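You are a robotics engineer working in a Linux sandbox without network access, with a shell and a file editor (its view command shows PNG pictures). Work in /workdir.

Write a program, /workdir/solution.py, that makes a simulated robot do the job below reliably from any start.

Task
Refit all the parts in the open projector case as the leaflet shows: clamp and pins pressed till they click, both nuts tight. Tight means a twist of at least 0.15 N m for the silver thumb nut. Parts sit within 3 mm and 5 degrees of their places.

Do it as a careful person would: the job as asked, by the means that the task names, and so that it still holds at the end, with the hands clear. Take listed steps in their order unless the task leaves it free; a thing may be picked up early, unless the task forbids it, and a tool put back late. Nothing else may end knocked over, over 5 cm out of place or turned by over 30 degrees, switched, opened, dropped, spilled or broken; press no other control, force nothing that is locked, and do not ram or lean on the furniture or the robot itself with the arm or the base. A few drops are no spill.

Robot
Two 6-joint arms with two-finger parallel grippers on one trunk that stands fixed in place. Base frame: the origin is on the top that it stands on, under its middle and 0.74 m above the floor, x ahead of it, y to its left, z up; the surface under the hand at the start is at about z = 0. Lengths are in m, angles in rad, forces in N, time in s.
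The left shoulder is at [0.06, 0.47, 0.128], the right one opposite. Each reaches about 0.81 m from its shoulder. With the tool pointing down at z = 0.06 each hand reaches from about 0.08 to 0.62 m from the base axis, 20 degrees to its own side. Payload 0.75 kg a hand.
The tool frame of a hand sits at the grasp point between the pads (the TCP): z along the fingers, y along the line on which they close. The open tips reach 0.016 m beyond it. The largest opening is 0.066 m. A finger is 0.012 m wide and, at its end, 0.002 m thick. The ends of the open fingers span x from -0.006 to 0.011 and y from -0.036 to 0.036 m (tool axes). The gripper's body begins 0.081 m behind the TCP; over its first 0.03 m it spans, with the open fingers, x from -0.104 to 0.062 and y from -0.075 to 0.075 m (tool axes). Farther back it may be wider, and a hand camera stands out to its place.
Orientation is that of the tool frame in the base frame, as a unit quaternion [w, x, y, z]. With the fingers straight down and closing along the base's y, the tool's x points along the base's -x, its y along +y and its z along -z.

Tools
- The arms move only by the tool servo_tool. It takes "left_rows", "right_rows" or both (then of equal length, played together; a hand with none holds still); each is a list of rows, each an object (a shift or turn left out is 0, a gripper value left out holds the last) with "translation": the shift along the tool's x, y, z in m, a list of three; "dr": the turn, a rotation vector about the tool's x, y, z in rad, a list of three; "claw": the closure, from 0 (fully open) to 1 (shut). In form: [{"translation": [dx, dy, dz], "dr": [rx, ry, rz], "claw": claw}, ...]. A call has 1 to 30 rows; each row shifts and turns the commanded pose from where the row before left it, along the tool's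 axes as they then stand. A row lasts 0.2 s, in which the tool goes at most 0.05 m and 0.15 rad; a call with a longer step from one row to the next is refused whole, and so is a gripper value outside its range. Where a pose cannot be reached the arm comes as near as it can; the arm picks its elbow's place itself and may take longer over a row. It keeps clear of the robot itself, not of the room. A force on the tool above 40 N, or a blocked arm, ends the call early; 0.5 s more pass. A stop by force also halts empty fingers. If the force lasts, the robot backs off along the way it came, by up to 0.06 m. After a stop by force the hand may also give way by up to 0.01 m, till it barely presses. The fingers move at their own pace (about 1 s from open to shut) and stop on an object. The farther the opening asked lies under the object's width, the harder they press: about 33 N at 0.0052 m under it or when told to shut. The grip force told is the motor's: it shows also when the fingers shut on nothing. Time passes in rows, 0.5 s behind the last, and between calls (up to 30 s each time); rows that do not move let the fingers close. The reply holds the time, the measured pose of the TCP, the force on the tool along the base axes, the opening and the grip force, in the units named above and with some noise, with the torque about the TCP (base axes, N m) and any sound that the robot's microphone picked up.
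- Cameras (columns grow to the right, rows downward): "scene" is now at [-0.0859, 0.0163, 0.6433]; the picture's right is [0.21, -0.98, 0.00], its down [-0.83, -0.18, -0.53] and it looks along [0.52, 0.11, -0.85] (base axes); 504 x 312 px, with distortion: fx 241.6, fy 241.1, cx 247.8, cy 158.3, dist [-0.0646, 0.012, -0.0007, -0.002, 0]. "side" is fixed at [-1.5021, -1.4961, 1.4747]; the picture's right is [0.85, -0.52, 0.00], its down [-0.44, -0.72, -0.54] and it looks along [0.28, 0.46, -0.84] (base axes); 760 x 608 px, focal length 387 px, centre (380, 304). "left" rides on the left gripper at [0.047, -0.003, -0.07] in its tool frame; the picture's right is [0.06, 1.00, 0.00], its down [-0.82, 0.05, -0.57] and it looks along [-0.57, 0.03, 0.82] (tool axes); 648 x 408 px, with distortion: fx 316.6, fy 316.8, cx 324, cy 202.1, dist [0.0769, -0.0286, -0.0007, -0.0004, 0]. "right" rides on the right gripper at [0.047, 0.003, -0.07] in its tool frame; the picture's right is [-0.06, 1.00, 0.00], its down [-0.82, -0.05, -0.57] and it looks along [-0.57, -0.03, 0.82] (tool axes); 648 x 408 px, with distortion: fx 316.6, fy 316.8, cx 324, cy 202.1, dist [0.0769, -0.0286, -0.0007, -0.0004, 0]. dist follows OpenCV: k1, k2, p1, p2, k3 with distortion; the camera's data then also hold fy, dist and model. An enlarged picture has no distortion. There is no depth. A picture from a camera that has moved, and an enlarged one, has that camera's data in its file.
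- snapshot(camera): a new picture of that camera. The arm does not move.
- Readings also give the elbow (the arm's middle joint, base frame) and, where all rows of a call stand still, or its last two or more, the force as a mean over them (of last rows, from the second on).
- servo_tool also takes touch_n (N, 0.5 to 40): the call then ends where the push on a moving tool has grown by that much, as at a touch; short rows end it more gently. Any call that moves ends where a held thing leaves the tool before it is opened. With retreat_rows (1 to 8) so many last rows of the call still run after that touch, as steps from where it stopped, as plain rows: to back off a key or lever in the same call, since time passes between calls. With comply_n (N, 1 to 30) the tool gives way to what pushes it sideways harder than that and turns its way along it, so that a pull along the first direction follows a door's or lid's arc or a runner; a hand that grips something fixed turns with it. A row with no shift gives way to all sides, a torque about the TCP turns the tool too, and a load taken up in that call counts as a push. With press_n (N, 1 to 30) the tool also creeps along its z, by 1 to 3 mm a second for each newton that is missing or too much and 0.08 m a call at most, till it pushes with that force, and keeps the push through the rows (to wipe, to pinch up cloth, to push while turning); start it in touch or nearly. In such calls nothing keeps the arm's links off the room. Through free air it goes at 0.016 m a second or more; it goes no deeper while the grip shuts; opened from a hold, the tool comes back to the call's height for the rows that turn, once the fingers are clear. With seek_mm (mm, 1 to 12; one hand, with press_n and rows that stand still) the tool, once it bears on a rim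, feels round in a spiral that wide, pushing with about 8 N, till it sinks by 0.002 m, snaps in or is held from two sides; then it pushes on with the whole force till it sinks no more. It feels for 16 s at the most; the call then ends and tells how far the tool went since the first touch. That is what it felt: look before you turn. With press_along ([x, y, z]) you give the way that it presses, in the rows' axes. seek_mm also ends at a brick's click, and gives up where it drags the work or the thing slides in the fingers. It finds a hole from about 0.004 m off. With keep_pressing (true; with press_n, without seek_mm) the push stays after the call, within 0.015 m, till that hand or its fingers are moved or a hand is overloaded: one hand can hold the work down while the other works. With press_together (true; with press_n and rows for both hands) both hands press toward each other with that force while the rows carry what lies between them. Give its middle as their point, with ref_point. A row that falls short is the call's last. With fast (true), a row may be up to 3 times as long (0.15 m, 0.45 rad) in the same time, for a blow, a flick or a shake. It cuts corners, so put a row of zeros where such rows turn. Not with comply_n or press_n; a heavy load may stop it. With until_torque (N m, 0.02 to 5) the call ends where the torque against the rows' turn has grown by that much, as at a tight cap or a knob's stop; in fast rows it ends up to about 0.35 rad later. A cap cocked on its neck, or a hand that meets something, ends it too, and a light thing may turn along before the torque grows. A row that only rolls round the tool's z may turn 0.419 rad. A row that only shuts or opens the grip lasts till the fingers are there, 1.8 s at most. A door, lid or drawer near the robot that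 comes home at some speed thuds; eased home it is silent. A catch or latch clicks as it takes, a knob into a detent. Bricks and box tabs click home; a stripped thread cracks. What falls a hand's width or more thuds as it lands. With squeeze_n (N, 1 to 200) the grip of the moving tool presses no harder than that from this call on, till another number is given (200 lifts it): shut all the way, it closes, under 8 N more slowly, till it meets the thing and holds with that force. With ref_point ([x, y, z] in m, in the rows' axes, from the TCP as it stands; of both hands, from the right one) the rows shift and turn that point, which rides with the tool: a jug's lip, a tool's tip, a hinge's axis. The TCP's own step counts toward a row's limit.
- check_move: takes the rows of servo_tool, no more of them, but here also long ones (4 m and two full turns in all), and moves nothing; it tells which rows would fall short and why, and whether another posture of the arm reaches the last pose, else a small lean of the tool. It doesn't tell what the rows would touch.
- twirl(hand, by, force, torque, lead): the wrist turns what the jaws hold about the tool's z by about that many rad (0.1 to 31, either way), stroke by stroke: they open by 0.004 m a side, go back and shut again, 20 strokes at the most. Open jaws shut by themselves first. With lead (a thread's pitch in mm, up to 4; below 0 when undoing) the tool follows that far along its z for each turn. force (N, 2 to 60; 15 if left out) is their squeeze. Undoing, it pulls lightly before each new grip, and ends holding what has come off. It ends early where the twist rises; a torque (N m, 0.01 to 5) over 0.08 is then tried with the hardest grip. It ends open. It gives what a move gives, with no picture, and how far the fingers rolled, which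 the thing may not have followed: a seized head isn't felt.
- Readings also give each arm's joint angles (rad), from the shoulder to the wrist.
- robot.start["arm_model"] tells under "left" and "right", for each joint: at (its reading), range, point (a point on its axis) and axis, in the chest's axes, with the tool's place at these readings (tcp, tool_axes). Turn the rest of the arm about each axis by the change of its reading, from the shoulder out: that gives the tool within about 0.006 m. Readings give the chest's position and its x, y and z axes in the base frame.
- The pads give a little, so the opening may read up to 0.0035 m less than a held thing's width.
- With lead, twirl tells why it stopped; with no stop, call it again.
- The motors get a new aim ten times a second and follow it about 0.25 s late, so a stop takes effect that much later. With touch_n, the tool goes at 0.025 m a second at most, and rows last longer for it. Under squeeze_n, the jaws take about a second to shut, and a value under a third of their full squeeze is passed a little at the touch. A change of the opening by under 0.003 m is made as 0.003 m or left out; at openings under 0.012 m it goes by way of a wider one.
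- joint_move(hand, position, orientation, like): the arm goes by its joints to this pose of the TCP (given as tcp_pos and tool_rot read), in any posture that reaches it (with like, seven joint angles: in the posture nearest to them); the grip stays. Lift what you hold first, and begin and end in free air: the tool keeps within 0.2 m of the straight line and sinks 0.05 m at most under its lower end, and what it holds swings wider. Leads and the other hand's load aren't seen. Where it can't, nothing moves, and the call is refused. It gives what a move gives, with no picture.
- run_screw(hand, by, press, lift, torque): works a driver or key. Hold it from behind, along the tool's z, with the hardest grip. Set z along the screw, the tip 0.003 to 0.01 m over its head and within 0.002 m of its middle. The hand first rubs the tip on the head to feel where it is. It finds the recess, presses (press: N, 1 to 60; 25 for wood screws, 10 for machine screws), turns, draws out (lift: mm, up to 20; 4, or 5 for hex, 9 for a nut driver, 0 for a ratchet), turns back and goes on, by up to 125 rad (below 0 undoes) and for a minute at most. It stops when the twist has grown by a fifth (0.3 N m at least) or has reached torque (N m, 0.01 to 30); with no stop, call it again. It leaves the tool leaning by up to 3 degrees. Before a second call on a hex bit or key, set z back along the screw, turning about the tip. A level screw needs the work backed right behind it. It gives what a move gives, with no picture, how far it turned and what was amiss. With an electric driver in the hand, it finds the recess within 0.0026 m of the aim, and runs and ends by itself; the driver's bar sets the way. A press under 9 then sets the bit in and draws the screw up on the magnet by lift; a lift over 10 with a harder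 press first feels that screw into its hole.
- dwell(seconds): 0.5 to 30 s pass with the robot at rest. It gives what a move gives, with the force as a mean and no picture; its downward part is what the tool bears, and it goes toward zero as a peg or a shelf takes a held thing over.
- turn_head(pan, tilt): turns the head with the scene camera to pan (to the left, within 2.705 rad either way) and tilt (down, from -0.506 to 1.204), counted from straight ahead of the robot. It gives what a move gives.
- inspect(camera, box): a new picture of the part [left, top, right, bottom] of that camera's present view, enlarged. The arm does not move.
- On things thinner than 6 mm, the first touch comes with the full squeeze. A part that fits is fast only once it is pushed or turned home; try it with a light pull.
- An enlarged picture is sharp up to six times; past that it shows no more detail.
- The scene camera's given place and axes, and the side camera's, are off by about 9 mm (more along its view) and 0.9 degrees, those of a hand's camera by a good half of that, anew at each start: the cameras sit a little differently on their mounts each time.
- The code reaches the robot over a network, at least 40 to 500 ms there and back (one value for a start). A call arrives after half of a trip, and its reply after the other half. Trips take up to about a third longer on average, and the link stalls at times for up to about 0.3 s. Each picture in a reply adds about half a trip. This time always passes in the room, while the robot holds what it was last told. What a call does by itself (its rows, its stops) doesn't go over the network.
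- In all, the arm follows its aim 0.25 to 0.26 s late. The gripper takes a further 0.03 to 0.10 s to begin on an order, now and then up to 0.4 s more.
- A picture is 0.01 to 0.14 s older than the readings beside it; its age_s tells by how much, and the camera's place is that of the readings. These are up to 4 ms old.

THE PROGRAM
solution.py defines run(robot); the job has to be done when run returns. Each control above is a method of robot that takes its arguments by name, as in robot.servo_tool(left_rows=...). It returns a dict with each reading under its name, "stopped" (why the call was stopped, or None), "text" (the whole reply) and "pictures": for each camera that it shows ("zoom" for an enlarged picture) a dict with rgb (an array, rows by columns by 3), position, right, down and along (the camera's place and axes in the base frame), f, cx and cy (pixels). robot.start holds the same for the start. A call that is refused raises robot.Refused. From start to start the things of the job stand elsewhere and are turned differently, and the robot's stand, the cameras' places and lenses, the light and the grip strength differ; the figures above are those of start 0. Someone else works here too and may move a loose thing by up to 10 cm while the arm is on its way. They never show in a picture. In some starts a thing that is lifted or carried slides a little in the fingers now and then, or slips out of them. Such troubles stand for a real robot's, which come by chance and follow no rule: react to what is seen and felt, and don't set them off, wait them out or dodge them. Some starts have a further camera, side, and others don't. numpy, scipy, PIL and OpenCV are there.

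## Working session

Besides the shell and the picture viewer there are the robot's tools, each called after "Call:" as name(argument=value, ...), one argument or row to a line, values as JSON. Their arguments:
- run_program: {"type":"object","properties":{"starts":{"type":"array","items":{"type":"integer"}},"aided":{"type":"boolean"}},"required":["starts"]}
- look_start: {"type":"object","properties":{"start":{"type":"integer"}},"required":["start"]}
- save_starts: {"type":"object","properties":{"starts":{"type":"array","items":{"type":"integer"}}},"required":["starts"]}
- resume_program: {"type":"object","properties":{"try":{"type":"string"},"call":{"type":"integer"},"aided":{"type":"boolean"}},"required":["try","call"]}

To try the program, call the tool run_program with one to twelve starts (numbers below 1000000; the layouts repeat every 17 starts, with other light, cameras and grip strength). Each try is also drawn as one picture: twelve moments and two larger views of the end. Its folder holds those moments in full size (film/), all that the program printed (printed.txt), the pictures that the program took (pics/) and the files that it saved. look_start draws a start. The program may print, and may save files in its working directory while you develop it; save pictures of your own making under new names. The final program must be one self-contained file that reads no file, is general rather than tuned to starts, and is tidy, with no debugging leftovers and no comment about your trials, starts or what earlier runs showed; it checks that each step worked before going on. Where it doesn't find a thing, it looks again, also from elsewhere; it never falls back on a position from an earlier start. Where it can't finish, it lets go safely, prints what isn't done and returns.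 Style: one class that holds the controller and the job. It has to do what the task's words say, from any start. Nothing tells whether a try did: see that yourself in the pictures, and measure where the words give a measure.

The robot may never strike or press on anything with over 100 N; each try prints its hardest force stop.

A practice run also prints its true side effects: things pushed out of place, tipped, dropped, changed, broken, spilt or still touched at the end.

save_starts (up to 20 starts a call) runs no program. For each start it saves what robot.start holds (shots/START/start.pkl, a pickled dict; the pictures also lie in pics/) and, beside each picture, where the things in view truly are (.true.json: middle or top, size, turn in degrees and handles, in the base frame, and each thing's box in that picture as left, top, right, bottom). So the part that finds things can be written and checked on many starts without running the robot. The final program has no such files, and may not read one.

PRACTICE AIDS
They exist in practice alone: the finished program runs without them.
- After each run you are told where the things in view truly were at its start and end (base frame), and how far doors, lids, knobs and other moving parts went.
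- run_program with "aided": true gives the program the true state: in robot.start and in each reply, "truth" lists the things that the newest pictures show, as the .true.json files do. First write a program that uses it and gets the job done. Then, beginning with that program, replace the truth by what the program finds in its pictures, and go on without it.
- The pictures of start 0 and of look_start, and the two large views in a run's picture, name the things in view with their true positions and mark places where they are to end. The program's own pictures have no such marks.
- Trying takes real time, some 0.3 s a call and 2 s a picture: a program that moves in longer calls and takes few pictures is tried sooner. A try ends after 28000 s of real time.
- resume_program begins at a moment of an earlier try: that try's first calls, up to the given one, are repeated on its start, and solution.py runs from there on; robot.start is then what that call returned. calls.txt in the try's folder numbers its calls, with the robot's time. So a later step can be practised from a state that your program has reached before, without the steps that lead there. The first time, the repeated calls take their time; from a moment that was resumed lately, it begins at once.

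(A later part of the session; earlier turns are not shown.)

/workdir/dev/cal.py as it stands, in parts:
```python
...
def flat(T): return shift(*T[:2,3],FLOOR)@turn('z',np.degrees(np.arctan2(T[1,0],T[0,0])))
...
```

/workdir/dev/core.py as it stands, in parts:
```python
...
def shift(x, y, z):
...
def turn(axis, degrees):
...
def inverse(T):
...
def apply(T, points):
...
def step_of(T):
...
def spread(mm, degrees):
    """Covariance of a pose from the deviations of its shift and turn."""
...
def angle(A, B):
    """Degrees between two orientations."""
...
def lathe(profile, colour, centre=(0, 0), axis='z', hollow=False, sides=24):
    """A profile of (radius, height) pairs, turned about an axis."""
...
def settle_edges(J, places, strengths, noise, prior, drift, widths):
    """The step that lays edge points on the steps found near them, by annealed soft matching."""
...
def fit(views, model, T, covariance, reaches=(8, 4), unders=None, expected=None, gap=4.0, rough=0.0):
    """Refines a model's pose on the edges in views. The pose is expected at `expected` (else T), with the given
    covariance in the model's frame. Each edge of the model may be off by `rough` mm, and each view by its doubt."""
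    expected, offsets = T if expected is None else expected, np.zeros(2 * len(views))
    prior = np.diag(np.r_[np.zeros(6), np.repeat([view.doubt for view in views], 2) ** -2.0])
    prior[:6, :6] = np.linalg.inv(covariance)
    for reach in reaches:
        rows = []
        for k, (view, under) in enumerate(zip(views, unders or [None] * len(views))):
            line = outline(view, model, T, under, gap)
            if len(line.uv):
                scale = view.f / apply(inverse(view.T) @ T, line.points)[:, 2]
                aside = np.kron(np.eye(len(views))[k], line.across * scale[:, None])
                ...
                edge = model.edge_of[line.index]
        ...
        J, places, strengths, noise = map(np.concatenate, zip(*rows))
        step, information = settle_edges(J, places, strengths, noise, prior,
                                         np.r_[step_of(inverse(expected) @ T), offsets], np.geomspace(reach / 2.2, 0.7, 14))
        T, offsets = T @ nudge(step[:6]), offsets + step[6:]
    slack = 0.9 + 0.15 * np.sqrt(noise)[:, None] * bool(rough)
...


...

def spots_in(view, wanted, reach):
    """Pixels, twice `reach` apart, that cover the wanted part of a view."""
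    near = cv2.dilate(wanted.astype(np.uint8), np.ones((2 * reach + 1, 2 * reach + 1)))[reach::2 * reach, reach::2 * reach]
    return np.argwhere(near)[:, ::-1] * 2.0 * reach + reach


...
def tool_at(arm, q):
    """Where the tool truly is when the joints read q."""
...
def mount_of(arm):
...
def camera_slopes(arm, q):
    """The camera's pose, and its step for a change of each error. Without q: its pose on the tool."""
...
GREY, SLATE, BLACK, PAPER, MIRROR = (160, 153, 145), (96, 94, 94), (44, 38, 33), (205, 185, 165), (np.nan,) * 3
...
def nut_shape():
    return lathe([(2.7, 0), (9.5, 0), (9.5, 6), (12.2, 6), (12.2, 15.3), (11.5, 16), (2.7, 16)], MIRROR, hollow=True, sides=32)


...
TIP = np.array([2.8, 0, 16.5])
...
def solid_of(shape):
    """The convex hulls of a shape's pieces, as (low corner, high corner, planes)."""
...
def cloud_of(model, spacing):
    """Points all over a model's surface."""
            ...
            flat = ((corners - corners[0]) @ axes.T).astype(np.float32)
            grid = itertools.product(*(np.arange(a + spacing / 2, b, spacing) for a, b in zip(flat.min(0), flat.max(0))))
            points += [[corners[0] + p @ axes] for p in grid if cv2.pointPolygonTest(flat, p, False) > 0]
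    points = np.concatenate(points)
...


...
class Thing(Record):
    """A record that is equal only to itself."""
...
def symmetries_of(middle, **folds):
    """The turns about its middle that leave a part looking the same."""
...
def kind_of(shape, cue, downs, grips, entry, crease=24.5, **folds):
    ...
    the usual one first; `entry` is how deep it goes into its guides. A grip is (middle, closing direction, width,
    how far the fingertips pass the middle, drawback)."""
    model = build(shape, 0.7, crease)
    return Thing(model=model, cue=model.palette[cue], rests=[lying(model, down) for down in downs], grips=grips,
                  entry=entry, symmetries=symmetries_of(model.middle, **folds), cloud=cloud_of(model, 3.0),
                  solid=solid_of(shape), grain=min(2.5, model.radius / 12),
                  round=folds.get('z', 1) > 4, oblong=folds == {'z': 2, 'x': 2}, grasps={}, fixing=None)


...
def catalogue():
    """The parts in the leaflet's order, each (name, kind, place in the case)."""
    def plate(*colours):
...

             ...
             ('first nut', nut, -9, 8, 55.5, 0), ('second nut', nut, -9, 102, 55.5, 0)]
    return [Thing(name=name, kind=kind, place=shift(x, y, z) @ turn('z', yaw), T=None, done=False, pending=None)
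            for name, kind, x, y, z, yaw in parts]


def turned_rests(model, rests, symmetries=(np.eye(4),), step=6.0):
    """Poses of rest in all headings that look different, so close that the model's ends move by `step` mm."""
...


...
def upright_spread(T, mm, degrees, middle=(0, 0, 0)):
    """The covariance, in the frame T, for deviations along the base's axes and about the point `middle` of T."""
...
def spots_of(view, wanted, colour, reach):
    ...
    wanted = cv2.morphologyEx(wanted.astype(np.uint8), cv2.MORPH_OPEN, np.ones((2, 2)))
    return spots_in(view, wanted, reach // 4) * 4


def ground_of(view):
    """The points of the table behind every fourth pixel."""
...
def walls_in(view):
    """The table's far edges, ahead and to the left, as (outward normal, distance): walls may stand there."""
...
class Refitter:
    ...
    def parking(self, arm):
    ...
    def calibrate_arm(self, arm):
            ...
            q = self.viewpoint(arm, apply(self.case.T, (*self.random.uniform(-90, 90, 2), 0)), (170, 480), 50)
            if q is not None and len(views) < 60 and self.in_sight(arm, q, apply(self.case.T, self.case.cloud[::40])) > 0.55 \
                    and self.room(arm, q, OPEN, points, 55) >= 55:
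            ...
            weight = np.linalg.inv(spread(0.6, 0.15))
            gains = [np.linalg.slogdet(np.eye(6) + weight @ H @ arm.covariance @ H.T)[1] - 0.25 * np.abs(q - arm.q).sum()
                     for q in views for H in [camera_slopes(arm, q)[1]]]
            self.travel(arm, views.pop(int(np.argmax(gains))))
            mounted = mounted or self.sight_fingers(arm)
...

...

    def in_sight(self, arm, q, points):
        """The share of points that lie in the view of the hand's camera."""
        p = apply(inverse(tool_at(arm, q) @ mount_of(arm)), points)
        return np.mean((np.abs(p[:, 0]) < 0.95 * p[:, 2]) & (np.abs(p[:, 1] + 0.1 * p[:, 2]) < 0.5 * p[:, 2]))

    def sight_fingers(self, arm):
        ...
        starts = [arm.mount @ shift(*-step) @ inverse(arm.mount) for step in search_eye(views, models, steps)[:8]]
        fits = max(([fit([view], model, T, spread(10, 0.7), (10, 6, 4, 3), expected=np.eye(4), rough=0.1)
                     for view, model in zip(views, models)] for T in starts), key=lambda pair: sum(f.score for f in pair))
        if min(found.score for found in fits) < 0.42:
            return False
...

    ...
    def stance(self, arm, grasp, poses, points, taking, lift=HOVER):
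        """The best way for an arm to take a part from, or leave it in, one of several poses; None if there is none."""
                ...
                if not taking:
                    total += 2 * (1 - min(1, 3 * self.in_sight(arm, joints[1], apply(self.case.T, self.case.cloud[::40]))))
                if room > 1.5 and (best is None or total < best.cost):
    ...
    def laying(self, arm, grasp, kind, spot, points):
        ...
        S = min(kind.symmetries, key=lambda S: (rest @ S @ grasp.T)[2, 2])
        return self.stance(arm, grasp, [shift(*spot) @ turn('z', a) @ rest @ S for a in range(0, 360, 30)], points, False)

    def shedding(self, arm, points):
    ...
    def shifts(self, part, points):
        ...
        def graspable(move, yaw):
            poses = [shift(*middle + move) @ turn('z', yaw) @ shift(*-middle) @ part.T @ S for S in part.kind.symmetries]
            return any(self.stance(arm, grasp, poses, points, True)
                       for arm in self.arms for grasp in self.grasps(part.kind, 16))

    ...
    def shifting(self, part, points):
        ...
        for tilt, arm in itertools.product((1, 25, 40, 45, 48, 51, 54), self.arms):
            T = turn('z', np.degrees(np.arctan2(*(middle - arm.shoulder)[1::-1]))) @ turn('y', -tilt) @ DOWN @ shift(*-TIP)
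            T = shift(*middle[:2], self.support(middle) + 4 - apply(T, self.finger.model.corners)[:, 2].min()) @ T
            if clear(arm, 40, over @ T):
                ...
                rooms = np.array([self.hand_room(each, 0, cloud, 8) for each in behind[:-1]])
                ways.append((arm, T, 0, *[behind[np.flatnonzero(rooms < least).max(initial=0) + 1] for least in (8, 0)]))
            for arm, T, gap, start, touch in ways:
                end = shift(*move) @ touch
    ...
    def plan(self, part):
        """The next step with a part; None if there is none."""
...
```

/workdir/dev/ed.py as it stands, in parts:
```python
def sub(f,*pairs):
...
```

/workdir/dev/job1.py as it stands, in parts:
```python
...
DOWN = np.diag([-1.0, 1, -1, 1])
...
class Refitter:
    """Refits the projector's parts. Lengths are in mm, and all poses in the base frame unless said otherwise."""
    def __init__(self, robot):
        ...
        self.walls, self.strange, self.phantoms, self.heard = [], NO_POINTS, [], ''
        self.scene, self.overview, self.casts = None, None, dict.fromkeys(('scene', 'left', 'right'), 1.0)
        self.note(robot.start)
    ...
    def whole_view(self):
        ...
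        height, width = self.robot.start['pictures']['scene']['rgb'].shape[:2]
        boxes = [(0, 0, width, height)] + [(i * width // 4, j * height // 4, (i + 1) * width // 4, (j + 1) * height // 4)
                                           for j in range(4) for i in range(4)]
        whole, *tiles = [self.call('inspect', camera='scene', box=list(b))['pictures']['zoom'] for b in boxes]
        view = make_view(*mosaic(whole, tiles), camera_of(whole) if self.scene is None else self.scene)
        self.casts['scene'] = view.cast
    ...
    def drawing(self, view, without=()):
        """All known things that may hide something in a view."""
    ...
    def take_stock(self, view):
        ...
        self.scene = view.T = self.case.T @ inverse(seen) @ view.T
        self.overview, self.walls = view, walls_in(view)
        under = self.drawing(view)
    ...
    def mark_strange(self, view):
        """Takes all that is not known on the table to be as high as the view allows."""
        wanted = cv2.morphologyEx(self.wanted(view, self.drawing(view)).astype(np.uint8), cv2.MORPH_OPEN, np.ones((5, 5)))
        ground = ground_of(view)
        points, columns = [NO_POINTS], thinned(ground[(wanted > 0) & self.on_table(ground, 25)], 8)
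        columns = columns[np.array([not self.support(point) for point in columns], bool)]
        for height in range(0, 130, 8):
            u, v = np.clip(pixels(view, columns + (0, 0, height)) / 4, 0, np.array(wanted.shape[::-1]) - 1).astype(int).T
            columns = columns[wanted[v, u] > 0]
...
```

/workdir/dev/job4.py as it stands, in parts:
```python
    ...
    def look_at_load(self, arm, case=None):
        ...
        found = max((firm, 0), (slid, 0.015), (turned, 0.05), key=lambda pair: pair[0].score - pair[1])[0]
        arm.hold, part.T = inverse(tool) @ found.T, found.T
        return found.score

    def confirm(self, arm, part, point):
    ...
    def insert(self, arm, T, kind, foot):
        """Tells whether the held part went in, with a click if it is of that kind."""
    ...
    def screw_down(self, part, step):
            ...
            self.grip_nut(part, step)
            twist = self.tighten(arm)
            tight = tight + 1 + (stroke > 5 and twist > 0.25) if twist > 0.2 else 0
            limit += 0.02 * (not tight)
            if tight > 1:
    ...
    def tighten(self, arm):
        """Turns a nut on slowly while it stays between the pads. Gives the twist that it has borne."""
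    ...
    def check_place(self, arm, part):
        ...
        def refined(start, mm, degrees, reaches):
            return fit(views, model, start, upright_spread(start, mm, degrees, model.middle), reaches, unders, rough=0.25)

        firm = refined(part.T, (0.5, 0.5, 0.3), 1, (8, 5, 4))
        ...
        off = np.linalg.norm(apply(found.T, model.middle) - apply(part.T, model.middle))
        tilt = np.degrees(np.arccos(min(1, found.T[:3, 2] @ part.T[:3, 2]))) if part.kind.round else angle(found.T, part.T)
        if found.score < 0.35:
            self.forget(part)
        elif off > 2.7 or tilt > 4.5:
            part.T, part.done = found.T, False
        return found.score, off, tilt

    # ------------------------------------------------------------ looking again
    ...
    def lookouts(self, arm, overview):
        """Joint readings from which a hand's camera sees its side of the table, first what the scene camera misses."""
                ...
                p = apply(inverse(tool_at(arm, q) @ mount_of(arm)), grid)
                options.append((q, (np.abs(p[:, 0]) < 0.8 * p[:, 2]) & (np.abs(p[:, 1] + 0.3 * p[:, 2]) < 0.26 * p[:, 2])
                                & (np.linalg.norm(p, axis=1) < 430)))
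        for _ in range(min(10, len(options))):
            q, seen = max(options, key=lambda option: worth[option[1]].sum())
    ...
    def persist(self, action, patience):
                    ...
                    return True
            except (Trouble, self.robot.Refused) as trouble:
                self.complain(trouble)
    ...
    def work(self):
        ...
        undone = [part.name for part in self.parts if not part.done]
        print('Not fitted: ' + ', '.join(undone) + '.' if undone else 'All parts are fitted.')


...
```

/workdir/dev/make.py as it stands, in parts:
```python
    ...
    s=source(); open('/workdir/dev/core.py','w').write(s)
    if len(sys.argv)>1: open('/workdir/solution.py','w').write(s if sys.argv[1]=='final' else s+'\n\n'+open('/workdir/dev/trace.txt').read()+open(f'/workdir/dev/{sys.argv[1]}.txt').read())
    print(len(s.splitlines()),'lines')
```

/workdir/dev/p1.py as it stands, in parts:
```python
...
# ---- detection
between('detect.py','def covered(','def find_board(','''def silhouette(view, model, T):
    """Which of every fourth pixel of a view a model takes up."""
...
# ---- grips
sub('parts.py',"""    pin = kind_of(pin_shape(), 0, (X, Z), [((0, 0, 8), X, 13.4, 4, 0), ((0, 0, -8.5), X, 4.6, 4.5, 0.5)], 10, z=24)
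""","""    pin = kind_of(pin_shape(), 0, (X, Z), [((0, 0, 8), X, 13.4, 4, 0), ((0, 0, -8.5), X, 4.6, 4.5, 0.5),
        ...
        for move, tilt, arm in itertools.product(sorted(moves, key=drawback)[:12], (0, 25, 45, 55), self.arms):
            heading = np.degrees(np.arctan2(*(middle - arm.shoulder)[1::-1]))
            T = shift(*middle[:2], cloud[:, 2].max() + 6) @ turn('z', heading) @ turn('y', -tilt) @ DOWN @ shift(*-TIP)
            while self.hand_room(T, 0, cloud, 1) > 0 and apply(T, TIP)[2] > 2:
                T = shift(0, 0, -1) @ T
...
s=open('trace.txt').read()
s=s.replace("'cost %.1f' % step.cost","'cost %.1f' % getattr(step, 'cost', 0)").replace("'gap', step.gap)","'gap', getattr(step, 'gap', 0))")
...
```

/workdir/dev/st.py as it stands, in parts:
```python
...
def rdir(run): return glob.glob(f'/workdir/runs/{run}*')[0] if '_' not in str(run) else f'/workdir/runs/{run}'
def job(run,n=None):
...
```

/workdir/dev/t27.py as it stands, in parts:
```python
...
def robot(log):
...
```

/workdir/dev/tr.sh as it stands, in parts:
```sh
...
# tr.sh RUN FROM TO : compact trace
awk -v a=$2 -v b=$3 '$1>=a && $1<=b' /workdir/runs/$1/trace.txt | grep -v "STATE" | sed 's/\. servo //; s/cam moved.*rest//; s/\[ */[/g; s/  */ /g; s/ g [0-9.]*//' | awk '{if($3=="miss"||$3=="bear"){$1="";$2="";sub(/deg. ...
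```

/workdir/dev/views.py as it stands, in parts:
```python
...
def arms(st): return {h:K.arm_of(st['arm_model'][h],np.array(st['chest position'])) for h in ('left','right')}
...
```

```bash
cd /workdir/dev; export OMP_NUM_THREADS=1 OPENBLAS_NUM_THREADS=1; cat > /tmp/e.py <<'E'
from ed import *
sub('vision.py','''        step, information = settle_edges(J, places, strengths, noise, prior,
                                         np.r_[step_of(inverse(expected) @ T), offsets], np.geomspace(reach / 2.2, 0.7, 14))
''','''        drift, widths = np.r_[step_of(inverse(expected) @ T), offsets], np.geomspace(reach / 2.2, 0.7, 14)
        step, information = settle_edges(J, places, strengths, noise, prior, drift, widths)
''','''def spots_in(view, wanted, reach):
    """Pixels, twice `reach` apart, that cover the wanted part of a view."""
    near = cv2.dilate(wanted.astype(np.uint8), np.ones((2 * reach + 1, 2 * reach + 1)))[reach::2 * reach, reach::2 * reach]
''','''def spots_in(mask, reach):
    """Pixels, twice `reach` apart, that cover a mask."""
    near = cv2.dilate(mask, np.ones((2 * reach + 1, 2 * reach + 1)))[reach::2 * reach, reach::2 * reach]
''')
sub('detect.py','spots_in(view, wanted, reach // 4)','spots_in(wanted, reach // 4)','''def turned_rests(''','''# ---------------------------------------------------------------- telling what a picture shows

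def turned_rests(''')
sub('scenery.py','''    return lathe([(2.7, 0), (9.5, 0), (9.5, 6), (12.2, 6), (12.2, 15.3), (11.5, 16), (2.7, 16)], MIRROR, hollow=True, sides=32)
''','''    profile = [(2.7, 0), (9.5, 0), (9.5, 6), (12.2, 6), (12.2, 15.3), (11.5, 16), (2.7, 16)]
    return lathe(profile, MIRROR, hollow=True, sides=32)
''')
sub('parts.py','''            grid = itertools.product(*(np.arange(a + spacing / 2, b, spacing) for a, b in zip(flat.min(0), flat.max(0))))
''','''            grid = itertools.product(*map(np.arange, flat.min(0) + spacing / 2, flat.max(0), (spacing, spacing)))
''','''                  entry=entry, symmetries=symmetries_of(model.middle, **folds), cloud=cloud_of(model, 3.0),
                  solid=solid_of(shape), grain=min(2.5, model.radius / 12),
                  round=folds''','''                 entry=entry, symmetries=symmetries_of(model.middle, **folds), cloud=cloud_of(model, 3.0),
                 solid=solid_of(shape), grain=min(2.5, model.radius / 12),
                 round=folds''','''    how far the fingertips pass the middle, drawback)."""''','''    how far the fingertips pass the middle, drawback). `folds` tell how often it looks the same in a turn about an
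    axis."""''','''"""The parts in the leaflet's order, each (name, kind, place in the case)."""''','''"""The parts in the leaflet's order, each with its name, its kind and its place in the case."""''',
'''    return [Thing(name=name, kind=kind, place=shift(x, y, z) @ turn('z', yaw), T=None, done=False, pending=None)
            for''','''    return [Thing(name=name, kind=kind, place=shift(x, y, z) @ turn('z', yaw), T=None, quality=0.0, twist=0.0,
                  done=False, pending=None) for''')
sub('job1.py','''        boxes = [(0, 0, width, height)] + [(i * width // 4, j * height // 4, (i + 1) * width // 4, (j + 1) * height // 4)
                                           for j in range(4) for i in range(4)]
''','''        boxes = [(0, 0, width, height)]
        boxes += [(i * width // 4, j * height // 4, (i + 1) * width // 4, (j + 1) * height // 4)
                  for j in range(4) for i in range(4)]
''','''        wanted = cv2.morphologyEx(self.wanted(view, self.drawing(view)).astype(np.uint8), cv2.MORPH_OPEN, np.ones((5, 5)))
        ground = ground_of(view)
''','''        wanted, ground = self.wanted(view, self.drawing(view)).astype(np.uint8), ground_of(view)
        wanted, last = cv2.morphologyEx(wanted, cv2.MORPH_OPEN, np.ones((5, 5))), np.array(wanted.shape[::-1]) - 1
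''','''/ 4, 0, np.array(wanted.shape[::-1]) - 1).astype(int).T''','''/ 4, 0, last).astype(int).T''',
'''self.scene, self.overview, self.casts = None, None, dict''','''self.scene, self.casts = None, dict''','''self.overview, self.walls = view, walls_in(view)''','''self.walls = walls_in(view)''')
sub('job2.py','''self.in_sight(arm, q, apply(self.case.T, self.case.cloud[::40])) > 0.55''','''self.case_in_sight(arm, q) > 0.55''',
'''            gains = [np.linalg.slogdet(np.eye(6) + weight @ H @ arm.covariance @ H.T)[1] - 0.25 * np.abs(q - arm.q).sum()
                     for q in views for H in [camera_slopes(arm, q)[1]]]
''','''            gains = [np.linalg.slogdet(np.eye(6) + weight @ H @ arm.covariance @ H.T)[1]
                     - 0.25 * np.abs(q - arm.q).sum() for q in views for H in [camera_slopes(arm, q)[1]]]
''','''    def in_sight(self, arm, q, points):
        """The share of points that lie in the view of the hand's camera."""
        p = apply(inverse(tool_at(arm, q) @ mount_of(arm)), points)
''','''    def case_in_sight(self, arm, q):
        """The share of the case that lies in the view of the hand's camera."""
        p = apply(inverse(tool_at(arm, q) @ mount_of(arm)) @ self.case.T, self.case.cloud[::40])
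''','''        fits = max(([fit([view], model, T, spread(10, 0.7), (10, 6, 4, 3), expected=np.eye(4), rough=0.1)
                     for view, model in zip(views, models)] for T in starts), key=lambda pair: sum(f.score for f in pair))
''','''        pairs = [[fit([view], model, T, spread(10, 0.7), (10, 6, 4, 3), expected=np.eye(4), rough=0.1)
                  for view, model in zip(views, models)] for T in starts]
        fits = max(pairs, key=lambda pair: sum(found.score for found in pair))
''')
sub('job3.py','''self.in_sight(arm, joints[1], apply(self.case.T, self.case.cloud[::40]))''','''self.case_in_sight(arm, joints[1])''',
'''        return self.stance(arm, grasp, [shift(*spot) @ turn('z', a) @ rest @ S for a in range(0, 360, 30)], points, False)
''','''        poses = [shift(*spot) @ turn('z', a) @ rest @ S for a in range(0, 360, 30)]
        return self.stance(arm, grasp, poses, points, False)
''','''            poses = [shift(*middle + move) @ turn('z', yaw) @ shift(*-middle) @ part.T @ S for S in part.kind.symmetries]
            return any(self.stance(arm, grasp, poses, points, True)
''','''            T = shift(*middle + move) @ turn('z', yaw) @ shift(*-middle) @ part.T
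            return any(self.stance(arm, grasp, [T @ S for S in part.kind.symmetries], points, True)
''','''            T = turn('z', np.degrees(np.arctan2(*(middle - arm.shoulder)[1::-1]))) @ turn('y', -tilt) @ DOWN @ shift(*-TIP)
''','''            heading = np.degrees(np.arctan2(*(middle - arm.shoulder)[1::-1]))
            T = turn('z', heading) @ turn('y', -tilt) @ DOWN @ shift(*-TIP)
''','''                ways.append((arm, T, 0, *[behind[np.flatnonzero(rooms < least).max(initial=0) + 1] for least in (8, 0)]))
''','''                start, touch = (behind[np.flatnonzero(rooms < least).max(initial=0) + 1] for least in (8, 0))
                ways.append((arm, T, 0, start, touch))
''')
sub('job4.py','''            return fit(views, model, start, upright_spread(start, mm, degrees, model.middle), reaches, unders, rough=0.25)
''','''            covariance = upright_spread(start, mm, degrees, model.middle)
            return fit(views, model, start, covariance, reaches, unders, rough=0.25)
''','''        tilt = np.degrees(np.arccos(min(1, found.T[:3, 2] @ part.T[:3, 2]))) if part.kind.round else angle(found.T, part.T)
''','''        lean = np.degrees(np.arccos(np.clip(found.T[:3, 2] @ part.T[:3, 2], -1, 1)))
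        tilt = lean if part.kind.round else angle(found.T, part.T)
''','''            part.T, part.done = found.T, False
        return found.score, off, tilt
''','''            part.T, part.done = found.T, False
''','''        arm.hold, part.T = inverse(tool) @ found.T, found.T
        return found.score
''','''        arm.hold, part.T = inverse(tool) @ found.T, found.T
''','''                options.append((q, (np.abs(p[:, 0]) < 0.8 * p[:, 2]) & (np.abs(p[:, 1] + 0.3 * p[:, 2]) < 0.26 * p[:, 2])
                                & (np.linalg.norm(p, axis=1) < 430)))
''','''                framed = (np.abs(p[:, 0]) < 0.8 * p[:, 2]) & (np.abs(p[:, 1] + 0.3 * p[:, 2]) < 0.26 * p[:, 2])
                options.append((q, framed & (np.linalg.norm(p, axis=1) < 430)))
''','''            twist = self.tighten(arm)
            tight = tight + 1 + (stroke > 5 and twist > 0.25) if twist > 0.2 else 0
''','''            part.twist = self.tighten(arm)
            tight = tight + 1 + (stroke > 5 and part.twist > 0.25) if part.twist > 0.2 else 0
''','''except (Trouble, self.robot.Refused) as trouble:''','''except (Trouble, ValueError, self.robot.Refused) as trouble:''',
'''        print('Not fitted: ' + ', '.join(undone) + '.' if undone else 'All parts are fitted.')
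''','''        if undone:
            print(f'Not fitted: {", ".join(undone)}.')
        else:
            twists = ' and '.join(f'{part.twist:.2f}' for part in self.parts if part.kind.fixing == 'thread')
            print(f'All parts are fitted. The clamp and the pins have clicked; the nuts bore {twists} N m.')
''')
sub('make.py',"""s if sys.argv[1]=='final' else s+""","""s if sys.argv[1]=='final' else s.replace('            part.T, part.done = found.T, False\\n','            part.T, part.done = found.T, False\\n        return found.score, off, tilt\\n').replace('inverse(tool) @ found.T, found.T\\n','inverse(tool) @ found.T, found.T\\n        return found.score\\n')+""")
E
PYTHONPATH=. python /tmp/e.py; python make.py e1; awk 'length>120{print FILENAME":"FNR}' core.py; python - <<'E'
import sys; sys.path.insert(0,'/workdir/dev')
from st import *
import os,time
run='033_start21'; d=rdir(run); J0=job(run,min(int(f.split('_')[-1][:-4]) for f in glob.glob(d+'/state_*.pkl')))
ns=sorted(int(os.path.basename(f)[:-4]) for f in glob.glob(d+'/ov/*.pkl')); v=view(run,ns[0])
J=Refitter(J0.robot)
for a in J.arms: a.q=J.parking(a); a.gap=66
t=time.time(); print(J.take_stock(v),time.time()-t,[len(p.kind.cloud)-len(q.kind.cloud) for p,q in zip(J.parts,J0.parts)][:3],len(J.strange),len(J0.strange))
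print([(p.name[:6],round(float(p.quality),2),round(np.linalg.norm((p.T-q.T)[:3,3]))) for p,q in zip(J.parts,J0.parts) if p.T is not None])
print(J0.plan(J0.parts[0]).cost, J0.case_in_sight(J0.arms[0],J0.arms[0].q), len(list(J0.lookouts(J0.arms[0],v))))
J=job('026_start7',1000); s=J.plan(J.parts[14]); print(s.action.__name__,s.end[:3,3])
E
grep -n "return found.score" ../solution.py
```

```text
2512 lines
True 47.44105839729309 [0, 0, 0] 9133 10238
[('funnel', 0.66, 0), ('lamp b', 0.61, 0), ('blue l', 0.58, 0), ('red gl', 0.59, 0), ('green ', 0.52, 0), ('yellow', 0.59, 0), ('lens b', 0.67, 0), ('mirror', 0.71, 0), ('clamp', 0.8, 0), ('fan', 0.55, 0), ('filter', 0.56, 554), ('power ', 0.71, 0), ('first ', 0.79, 0), ('second', 0.7, 0), ('main b', 0.72, 0), ('first ', 0.72, 0), ('second', 0.63, 0), ('cover', 0.75, 0), ('first ', 0.72, 0), ('second', 0.73, 0)]
1.1090257065977525 0.9509803921568627 10
shift_aside [579.4  52.   21.1]
2024:        return found.score
2350:        return found.score, off, tilt
```

Call:
run_program(
  starts=[23,28,30,32],
  aided=true,
)

```text
start 23: the program ran to its end; ended at 2329 s after 1305 calls; force stops 0; side effects: none; picture: runs/034_start23/film.png
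truly, at the start (base frame, m): open projector case middle [0.35, 0.17, 0.038], turned -90.0 degrees; blue fresnel lens middle [0.245, 0.473, 0.034], turned -98.0 degrees; red heat glass middle [0.256, 0.56, 0.034], turned -98.0 degrees; green picture panel middle [0.239, 0.43, 0.034], turned -98.0 degrees; yellow fresnel lens middle [0.251, 0.517, 0.034], turned -98.0 degrees; orange folding mirror middle [0.33, 0.462, 0.034], turned -98.0 degrees; white air filter middle [0.342, 0.549, 0.033], turned -98.0 degrees; cooling fan middle [0.496, 0.585, 0.025], turned -47.0 degrees; brown power board middle [0.504, 0.486, 0.01], turned 84.0 degrees; finned lamp block middle [0.438, 0.418, 0.025], turned -106.0 degrees; light funnel middle [0.109, 0.324, 0.024], turned 82.0 degrees; lens barrel middle [0.294, -0.057, 0.035], turned 36.0 degrees; optics cover middle [0.451, -0.064, 0.01], turned 93.0 degrees; green main board middle [0.436, -0.343, 0.009], turned -179.0 degrees; round speaker middle [0.519, 0.147, 0.012], turned -115.0 degrees; round speaker middle [0.629, -0.232, 0.012], turned -17.0 degrees
truly, at the end (base frame, m): open projector case middle [0.348, 0.172, 0.038], turned -89.0 degrees; blue fresnel lens middle [0.402, 0.218, 0.034], turned -89.0 degrees; red heat glass middle [0.403, 0.193, 0.034], turned 91.0 degrees; green picture panel middle [0.403, 0.17, 0.034], turned -89.0 degrees; yellow fresnel lens middle [0.403, 0.146, 0.034], turned -89.0 degrees; orange folding mirror middle [0.404, 0.072, 0.034], turned -44.0 degrees; white air filter middle [0.328, 0.317, 0.033], turned -89.0 degrees; cooling fan middle [0.328, 0.283, 0.033], turned 91.0 degrees; brown power board middle [0.254, 0.176, 0.034], turned -179.0 degrees; finned lamp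 block middle [0.402, 0.306, 0.033], turned -89.0 degrees; light funnel middle [0.402, 0.259, 0.032], turned -89.0 degrees; lens barrel middle [0.278, 0.07, 0.035], turned -89.0 degrees; optics cover middle [0.402, 0.181, 0.07], turned 91.0 degrees; green main board middle [0.302, 0.176, 0.037], turned 91.0 degrees; round speaker middle [0.262, 0.248, 0.02], turned -143.0 degrees; round speaker middle [0.262, 0.301, 0.02], turned 60.0 degrees
All parts are fitted. The clamp and the pins have clicked; the nuts bore 0.28 and 0.25 N m.

start 28: the program ran to its end; ended at 2363 s after 1317 calls; force stops 0; side effects: none; picture: runs/034_start28/film.png
truly, at the start (base frame, m): open projector case middle [0.35, 0.19, 0.038], turned -90.0 degrees; blue fresnel lens middle [0.233, 0.479, 0.034], turned -87.0 degrees; red heat glass middle [0.228, 0.567, 0.034], turned -87.0 degrees; green picture panel middle [0.235, 0.435, 0.034], turned -87.0 degrees; yellow fresnel lens middle [0.23, 0.523, 0.034], turned -87.0 degrees; orange folding mirror middle [0.319, 0.484, 0.034], turned -87.0 degrees; white air filter middle [0.314, 0.572, 0.033], turned -87.0 degrees; cooling fan middle [0.513, 0.241, 0.025], turned 151.0 degrees; brown power board middle [0.087, 0.204, 0.01], turned 40.0 degrees; finned lamp block middle [0.51, 0.448, 0.025], turned 148.0 degrees; light funnel middle [0.429, 0.538, 0.024], turned -79.0 degrees; lens barrel middle [0.294, -0.065, 0.029], turned 10.0 degrees; optics cover middle [0.453, -0.081, 0.01], turned -89.0 degrees; green main board middle [0.594, -0.161, 0.009], turned -120.0 degrees; round speaker middle [0.403, -0.231, 0.012], turned 23.0 degrees; round speaker middle [0.511, 0.018, 0.012], turned -117.0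 degrees
truly, at the end (base frame, m): open projector case middle [0.349, 0.191, 0.038], turned -90.0 degrees; blue fresnel lens middle [0.405, 0.235, 0.034], turned -90.0 degrees; red heat glass middle [0.405, 0.211, 0.034], turned 90.0 degrees; green picture panel middle [0.404, 0.188, 0.034], turned -90.0 degrees; yellow fresnel lens middle [0.405, 0.163, 0.034], turned -90.0 degrees; orange folding mirror middle [0.405, 0.091, 0.034], turned -45.0 degrees; white air filter middle [0.331, 0.336, 0.033], turned 90.0 degrees; cooling fan middle [0.331, 0.302, 0.033], turned 90.0 degrees; brown power board middle [0.255, 0.196, 0.034], turned -180.0 degrees; finned lamp block middle [0.404, 0.324, 0.033], turned -90.0 degrees; light funnel middle [0.405, 0.278, 0.032], turned -90.0 degrees; lens barrel middle [0.278, 0.091, 0.035], turned -90.0 degrees; optics cover middle [0.405, 0.199, 0.07], turned 91.0 degrees; green main board middle [0.304, 0.195, 0.037], turned -90.0 degrees; round speaker middle [0.265, 0.321, 0.02], turned 52.0 degrees; round speaker middle [0.264, 0.268, 0.02], turned -102.0 degrees
All parts are fitted. The clamp and the pins have clicked; the nuts bore 0.29 and 0.26 N m.

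start 30: the program ran to its end; ended at 2066 s after 1494 calls; force stops 0; side effects: none; picture: runs/034_start30/film.png
truly, at the start (base frame, m): open projector case middle [0.307, 0.2, 0.038], turned 8.0 degrees; blue fresnel lens middle [0.214, 0.441, 0.034], turned -92.0 degrees; red heat glass middle [0.217, 0.529, 0.034], turned -92.0 degrees; green picture panel middle [0.213, 0.397, 0.034], turned -92.0 degrees; yellow fresnel lens middle [0.216, 0.485, 0.034], turned -92.0 degrees; orange folding mirror middle [0.3, 0.438, 0.034], turned -92.0 degrees; white air filter middle [0.303, 0.526, 0.033], turned -92.0 degrees; cooling fan middle [0.239, 0.59, 0.025], turned -71.0 degrees; brown power board middle [0.554, 0.533, 0.01], turned -156.0 degrees; finned lamp block middle [0.564, 0.444, 0.025], turned 95.0 degrees; light funnel middle [0.42, 0.451, 0.024], turned -124.0 degrees; lens barrel middle [0.291, -0.052, 0.033], turned -40.0 degrees; optics cover middle [0.457, -0.034, 0.01], turned 135.0 degrees; green main board middle [0.527, -0.366, 0.009], turned 11.0 degrees; round speaker middle [0.598, -0.181, 0.012], turned -90.0 degrees; round speaker middle [0.432, -0.209, 0.012], turned -71.0 degrees
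truly, at the end (base frame, m): open projector case middle [0.305, 0.202, 0.038], turned 8.0 degrees; blue fresnel lens middle [0.252, 0.25, 0.034], turned -172.0 degrees; red heat glass middle [0.276, 0.254, 0.034], turned -172.0 degrees; green picture panel middle [0.3, 0.257, 0.034], turned -172.0 degrees; yellow fresnel lens middle [0.324, 0.261, 0.034], turned -172.0 degrees; orange folding mirror middle [0.396, 0.271, 0.034], turned 53.0 degrees; white air filter middle [0.164, 0.164, 0.033], turned -172.0 degrees; cooling fan middle [0.197, 0.168, 0.033], turned 9.0 degrees; brown power board middle [0.313, 0.109, 0.034], turned -82.0 degrees; finned lamp block middle [0.166, 0.238, 0.033], turned 8.0 degrees; light funnel middle [0.211, 0.244, 0.032], turned 8.0 degrees; lens barrel middle [0.414, 0.145, 0.035], turned 8.0 degrees; optics cover middle [0.289, 0.256, 0.07], turned -172.0 degrees; green main board middle [0.306, 0.156, 0.037], turned -172.0 degrees; round speaker middle [0.24, 0.108, 0.02], turned 82.0 degrees; round speaker middle [0.187, 0.1, 0.02], turned -109.0 degrees
All parts are fitted. The clamp and the pins have clicked; the nuts bore 0.25 and 0.26 N m.

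start 32: the program ran to its end; ended at 2319 s after 1565 calls; force stops 0; side effects: none; picture: runs/034_start32/film.png
truly, at the start (base frame, m): open projector case middle [0.362, 0.178, 0.038], turned -90.0 degrees; blue fresnel lens middle [0.282, 0.438, 0.034], turned -90.0 degrees; red heat glass middle [0.282, 0.526, 0.034], turned -90.0 degrees; green picture panel middle [0.282, 0.394, 0.034], turned -90.0 degrees; yellow fresnel lens middle [0.282, 0.482, 0.034], turned -90.0 degrees; orange folding mirror middle [0.368, 0.439, 0.034], turned -90.0 degrees; white air filter middle [0.368, 0.527, 0.033], turned -90.0 degrees; cooling fan middle [0.196, 0.14, 0.025], turned 4.0 degrees; brown power board middle [0.424, 0.506, 0.014], turned 169.0 degrees; finned lamp block middle [0.509, 0.553, 0.025], turned 161.0 degrees; light funnel middle [0.466, 0.398, 0.024], turned 28.0 degrees; lens barrel middle [0.609, -0.122, 0.024], turned 96.0 degrees; optics cover middle [0.462, -0.063, 0.01], turned -81.0 degrees; green main board middle [0.415, -0.223, 0.009], turned -45.0 degrees; round speaker middle [0.5, -0.339, 0.012], turned 175.0 degrees; round speaker middle [0.199, -0.293, 0.012], turned 131.0 degrees
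truly, at the end (base frame, m): open projector case middle [0.362, 0.178, 0.038], turned -90.0 degrees; blue fresnel lens middle [0.416, 0.223, 0.034], turned -90.0 degrees; red heat glass middle [0.416, 0.199, 0.034], turned -90.0 degrees; green picture panel middle [0.416, 0.175, 0.034], turned -90.0 degrees; yellow fresnel lens middle [0.416, 0.151, 0.034], turned -90.0 degrees; orange folding mirror middle [0.416, 0.078, 0.034], turned -45.0 degrees; white air filter middle [0.344, 0.323, 0.033], turned -90.0 degrees; cooling fan middle [0.344, 0.29, 0.033], turned -90.0 degrees; brown power board middle [0.267, 0.184, 0.034], turned -180.0 degrees; finned lamp block middle [0.417, 0.311, 0.033], turned -90.0 degrees; light funnel middle [0.417, 0.265, 0.032], turned -90.0 degrees; lens barrel middle [0.29, 0.078, 0.035], turned -90.0 degrees; optics cover middle [0.418, 0.188, 0.07], turned -90.0 degrees; green main board middle [0.316, 0.183, 0.037], turned -90.0 degrees; round speaker middle [0.277, 0.256, 0.02], turned -56.0 degrees; round speaker middle [0.277, 0.309, 0.02], turned 136.0 degrees
All parts are fitted. The clamp and the pins have clicked; the nuts bore 0.25 and 0.28 N m.
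```

```bash
cd /workdir/dev; ./sum.sh 034 | cut -c1-1800; python cnt.py 034
```

```text
== 034_start23
 | end ['1305', '2328']
== 034_start28
 | end ['1317', '2363']
== 034_start30
 741:pR [745 TROUBLE the second speaker is not where it was] [747 LOOK ROUND, missing ['second speaker']] [766 LOOKED ROUND, missing []] 767:pR 780:hL 802:fL -> second speaker  0.72, 0.3, 0.12
 958:pR 978:hL 1003:fL [1069 TROUBLE the second pin does not go in] [1072 CASE MOVED [-1. 1.2 0. ] [0. 0. 0.1]] 1072:dL [1077 TROUBLE the left arm cannot go on in a line] 1080:dL [1104 LOOK ROUND, missing ['second pin']] [1123 LOOKED ROUND, missing []] 1124:pR 1141:hL 1163:fL -> second pin  1, 0, 0
 | end ['1494', '2066']
== 034_start32
 [90 LOOK ROUND, missing ['second pin']] [158 LOOKED ROUND, missing []] 159:pL [163 TROUBLE the funnel is not where it was] [165 LOOK ROUND, missing ['funnel']] [184 LOOKED ROUND, missing []] 185:pL 200:fL -> funnel  0.74, 0.14, 1.21
 762:pL 776:dL [786 LOOK ROUND, missing ['power board']] [805 LOOKED ROUND, missing []] 806:pL 820:hR 842:fR -> power board  0.67, 0.44, 0.64
 | end ['1565', '2319']
                 23   28   30   32
funnel           14   10    9   13
lamp block        9   11   10   12
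blue lens        19   20   17   22
red glass        14   15   13   17
green panel      17   13   14   13
yellow lens      24   21   13   23
lens barrel      16   21   11   20
mirror           18   15   14   23
clamp            21   14   18   16
fan              12   12   12   11
filter           31   32   28   25
power board      17   11   17   18
first speaker    11    9   15    9
second speaker   13    9    9    9
main board        9   10    8   10
first pin        14   19   20   17
second pin       12   15   68   19
cover            14   13   13   11
first nut        81   99   79   91
second nut       95   85   88   87
```

```bash
cd /workdir/dev; awk '$1>=1000 && $1<=1080' /workdir/runs/034_start30/trace.txt | grep -E "servo|load|PLAN|bear|TROUBLE|case" | sed -E 's/^([0-9]+) [0-9]+ +\. servo l [0-9]+ /\1 /; s/ gap [0-9.]+ g [0-9.]+//; s/cam moved.*rest//' | cut -c1-64 | paste - - | head -70
```

```text
1000 1359   . servo r 21 [ 307.  -431.   302.7] F [ 0.2  0.  -3.	1002 1359 load 0.66 [-1.1  0.   0.2] [ 0.2 -0.3 -0. ]
1003 1359 PLAN second pin ('fit_in', 'left', 'cost 2.1', 'tilt 1	1005 [344.5 164.2  89.2] F [1.  0.2 2.2]
1006 1365 case l  [-0.1 -0.2  0.2] [-0. -0. -0.]	1008 1365 load 0.59 [-0.1  0.1  0.3] [-0.5 -0.1 -0. ]
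1009 [346.  162.4  68.3] F [ 1.7 -0.3  3.2]	1010 1368 case l  [0. 0. 0.] [-0.  -0.  -0.1]
1012 1368 load 0.61 [-2.   0.1  4.3] [ 0.   9.9 -0.1]	1013 [344.3 168.5  65.9] F [ 5.5 -5.3 -1.5]
1014 [344.2 168.2  63.2] F [ 1.  -0.7  2.6]	1015 [344.8 167.9  60.5] F [-3.4  2.1  0.1]
1016 [344.7 168.3  57.8] F [-0.3 -0.2  2.1]	1017 [344.9 168.2  56.7] F [ 1.3 -0.3  6. ]
1018 [345.  168.   56.3] F [ 0.8 -0.8  6.1]	1019 [344.7 168.   55.6] F [ 1.5 -2.   7.6]
1020 [344.6 167.7  55.3] F [ 1.6 -1.4  6.8]	1021 [344.5 167.6  55.2] F [ 1.5 -2.1  5.9]
1022 [344.5 167.8  54.5] F [ 1.7 -2.1  6.7]	1022 1382   bear 6 [-0.4  0.5 -1.6]
1023 [344.2 168.3  53.6] F [ 4.  -4.2 12.5]	1023 1382   bear 10 [ 0.  -0.1 -0.7]
1024 [344.2 168.3  53.4] F [ 4.6 -4.1 13.2]	1024 1383   bear 10 [ 0.  -0.1 -0.5]
1025 [344.1 170.1  51.1] F [ 1.6 -0.5 14.8]	1025 1384   bear 14 [ 0.2 -2.1  1.9]
1026 [344.1 170.2  51. ] F [ 3.8 -2.1 17.5]	1026 1385   bear 14 [ 0.2 -2.2  2. ]
1027 [344.3 170.3  50.5] F [ 4.  -1.9 21. ]	1027 1386   bear 18 [-0.  -2.3  2.5]
1028 [344.1 170.9  49.4] F [ 3.8 -2.9 23.5]	1028 1386   bear 20 [ 0.1 -2.9  3.6]
1029 [344.  170.7  48.7] F [ 3.3 -3.3 21.2]	1029 1387   bear 20 [ 0.2 -2.6  4.3]
1030 [343.9 170.8  48.4] F [ 3.5 -2.6 23. ]	1030 1388   bear 22 [ 0.3 -2.8  4.6]
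1031 [343.8 171.2  47. ] F [ 4.1 -3.6 23.7]	1031 1389   bear 24 [ 0.5 -3.2  6. ]
1032 [343.8 170.8  46.9] F [-6.8  7.8  2.3]	1032 1389   bear 0 [ 0.5 -2.8  6.1]
1033 [344.8 167.8  71.8] F [-0.6 -0.2 -3.1]	1034 1391 case l  [-0.9  1.3  0. ] [0. 0. 0.]
1036 1391 load 0.31 [ 2.9  0.1 -0.7] [-0.2  8.7 -0. ]	1037 [342.3 168.6  66. ] F [-0.2 -1.   2.2]
1038 [345.1 167.1  67.5] F [-4.6  4.6 -0.7]	1039 [344.5 167.1  67.4] F [-2.4  1.7 -0.8]
1040 [339.9 168.   66.1] F [ 6.  -4.2 -2.7]	1041 [343.  167.7  66.8] F [-3.6  3.4  0.2]
1042 [342.5 169.   62.5] F [-0.7  1.2  0.8]	1043 [342.5 168.5  58.2] F [-0.5 -0.2  1.6]
1044 [342.4 167.1  54.1] F [0.3 0.  2.5]	1045 [343.2 167.2  51. ] F [0.8 0.3 3.4]
1046 [343.4 167.1  50.9] F [ 3.2 -2.6 10.4]	1046 1407   bear 6 [-0.5  0.6  1.8]
1047 [343.  170.4  47.9] F [ 2.3 -1.1  9.2]	1047 1407   bear 10 [-0.  -3.   4.9]
1048 [342.9 171.3  46.5] F [ 0.4  2.  18.1]	1048 1408   bear 10 [ 0.1 -3.9  6.4]
1049 [343.6 170.   46.7] F [0.  1.1 5.3]	1049 1409   bear 0 [-0.9 -2.4  6. ]
1050 [342.5 168.6  70.7] F [ 0.2  0.1 -3.6]	1051 1411 case l  [-0.8  1.2 -0.3] [ 0.  0. -0.]
1053 1411 load 0.32 [-0.5 -0.1 -4.3] [ -0.2 -21.2   0. ]	1054 [344.5 164.2  61.3] F [ 1.3 -0.9  2.5]
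1055 [343.8 165.2  57.2] F [-1.2  1.1  1.7]	1056 [344.2 164.5  53.8] F [-1.1  0.9  2.3]
1057 [344.6 163.9  51.9] F [-1.4  2.8  7.2]	1058 [344.7 163.9  51.8] F [-1.2  1.2 14.7]
1059 [344.7 163.9  51.8] F [-2.8  1.2 12.4]	1060 [344.7 164.   51.8] F [ 0.4 -0.9 12.4]
1060 1426   bear 6 [ 0.1  0.2 -2.6]	1061 [344.7 164.3  51.5] F [ 0.4  0.  14.7]
1061 1427   bear 10 [ 0.1 -0.2 -2.3]	1062 [344.8 168.5  46.4] F [-0.4  2.1 14.8]
1062 1428   bear 14 [ 0.3 -4.9  2.9]	1063 [344.9 168.4  46.2] F [-1.3  2.3 25.2]
1063 1429   bear 14 [ 0.2 -4.7  3.1]	1064 [344.9 168.4  46.1] F [-0.9  3.6 28.7]
1064 1430   bear 16 [ 0.1 -4.6  3.2]	1065 [345.  168.4  46.1] F [-0.2  2.7 30.9]
1065 1430   bear 18 [-0.  -4.6  3.2]	1066 [345.  168.4  46.1] F [ 0.3  3.3 34. ]
1066 1431   bear 20 [-0.  -4.6  3.2]	1067 [344.9 168.2  46.1] F [-3.9  6.8 11.3]
1067 1432   bear 0 [ 0.1 -4.4  3.2]	1068 [345.2 163.2  68. ] F [ 0.5  0.3 -4.2]
1069 [343.6 163.4  91.2] F [ 0.5 -0.8 -4.8]	1069 1435 TROUBLE the second pin does not go in
1070 [343.7 163.3  91.5] F [ 0.5 -0.7 -4.3]	1071 1437   . servo r 1 [ 306.3 -432.4  306. ] F [ 0.7  0.2 -0.3
1072 1437 PLAN second pin ('put_down', 'left', 'cost 1.3', 'tilt	1074 [359.1  41.   81.9] F [ 1.4 -0.6  2.7]
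1075 [359.3  40.6  79.6] F [ 0.4 -0.8  2.3]	1077 1446 load 0.44 [-0.1  0.1 -3.5] [ 0.3 26.1 -0. ]
1077 1446 TROUBLE the left arm cannot go on in a line	1078 [359.2  40.7  78.1] F [ 0.2 -1.4  1.8]
1079 1451   . servo r 1 [ 306.3 -432.5  306.1] F [ 0.1  0.8 -0.3	1080 1451 PLAN second pin ('put_down', 'left', 'cost 1.7', 'tilt
```

```bash
cd /workdir/dev; ls; wc -l *.py | tail -30
```

```text
__pycache__
base.py
bundle.py
cal.py
casefit.pkl
casemodel.py
cnt.py
core.py
detect.py
dev2.py
e1.txt
e2.txt
e3.txt
ed.py
er.txt
fake.py
fz.py
geom.py
job1.py
job2.py
job3.py
job4.py
kin.py
make.py
mo.py
p1.py
p2.py
parts.py
pf.py
pf2.py
pm.py
res.sh
scenecam.pkl
scenery.py
st.py
sum.sh
sv.py
t1.py
t10.py
t11.py
t12.py
t13.py
t14.py
t15.py
t16.py
t17.py
t18.py
t19.py
t2.py
t20.py
t21.py
t22.py
t23.py
t24.py
t25.py
t26.py
t27.py
t28.py
t29.py
t3.py
t30.py
t31.py
t32.py
t33.py
t34.py
t35.py
t36.py
t37.py
t38.py
t39.py
t4.py
t40.py
t41.py
t42.py
t43.py
t44.py
t45.py
t46.py
t47.py
t48.py
t49.py
t5.py
t50.py
t51.py
t52.py
t53.py
t54.py
t55.py
t56.py
t57.py
t58.py
t59.py
t6.py
t60.py
t61.py
t62.py
t63.py
t64.py
t65.py
t66.py
t67.py
t68.py
t7.py
t8.py
t9.py
tr.sh
trace.txt
tw.sh
views.py
vision.py
vision_old.py
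    19 t48.py
    17 t49.py
    12 t5.py
    15 t50.py
    20 t51.py
    23 t52.py
    18 t53.py
    11 t54.py
    13 t55.py
    17 t56.py
    12 t57.py
    14 t58.py
    15 t59.py
    30 t6.py
     3 t60.py
    14 t61.py
    17 t62.py
    14 t63.py
    27 t64.py
    15 t65.py
    11 t66.py
    10 t67.py
    14 t68.py
    25 t7.py
    18 t8.py
    16 t9.py
    55 views.py
   358 vision.py
   219 vision_old.py
  7247 total
```

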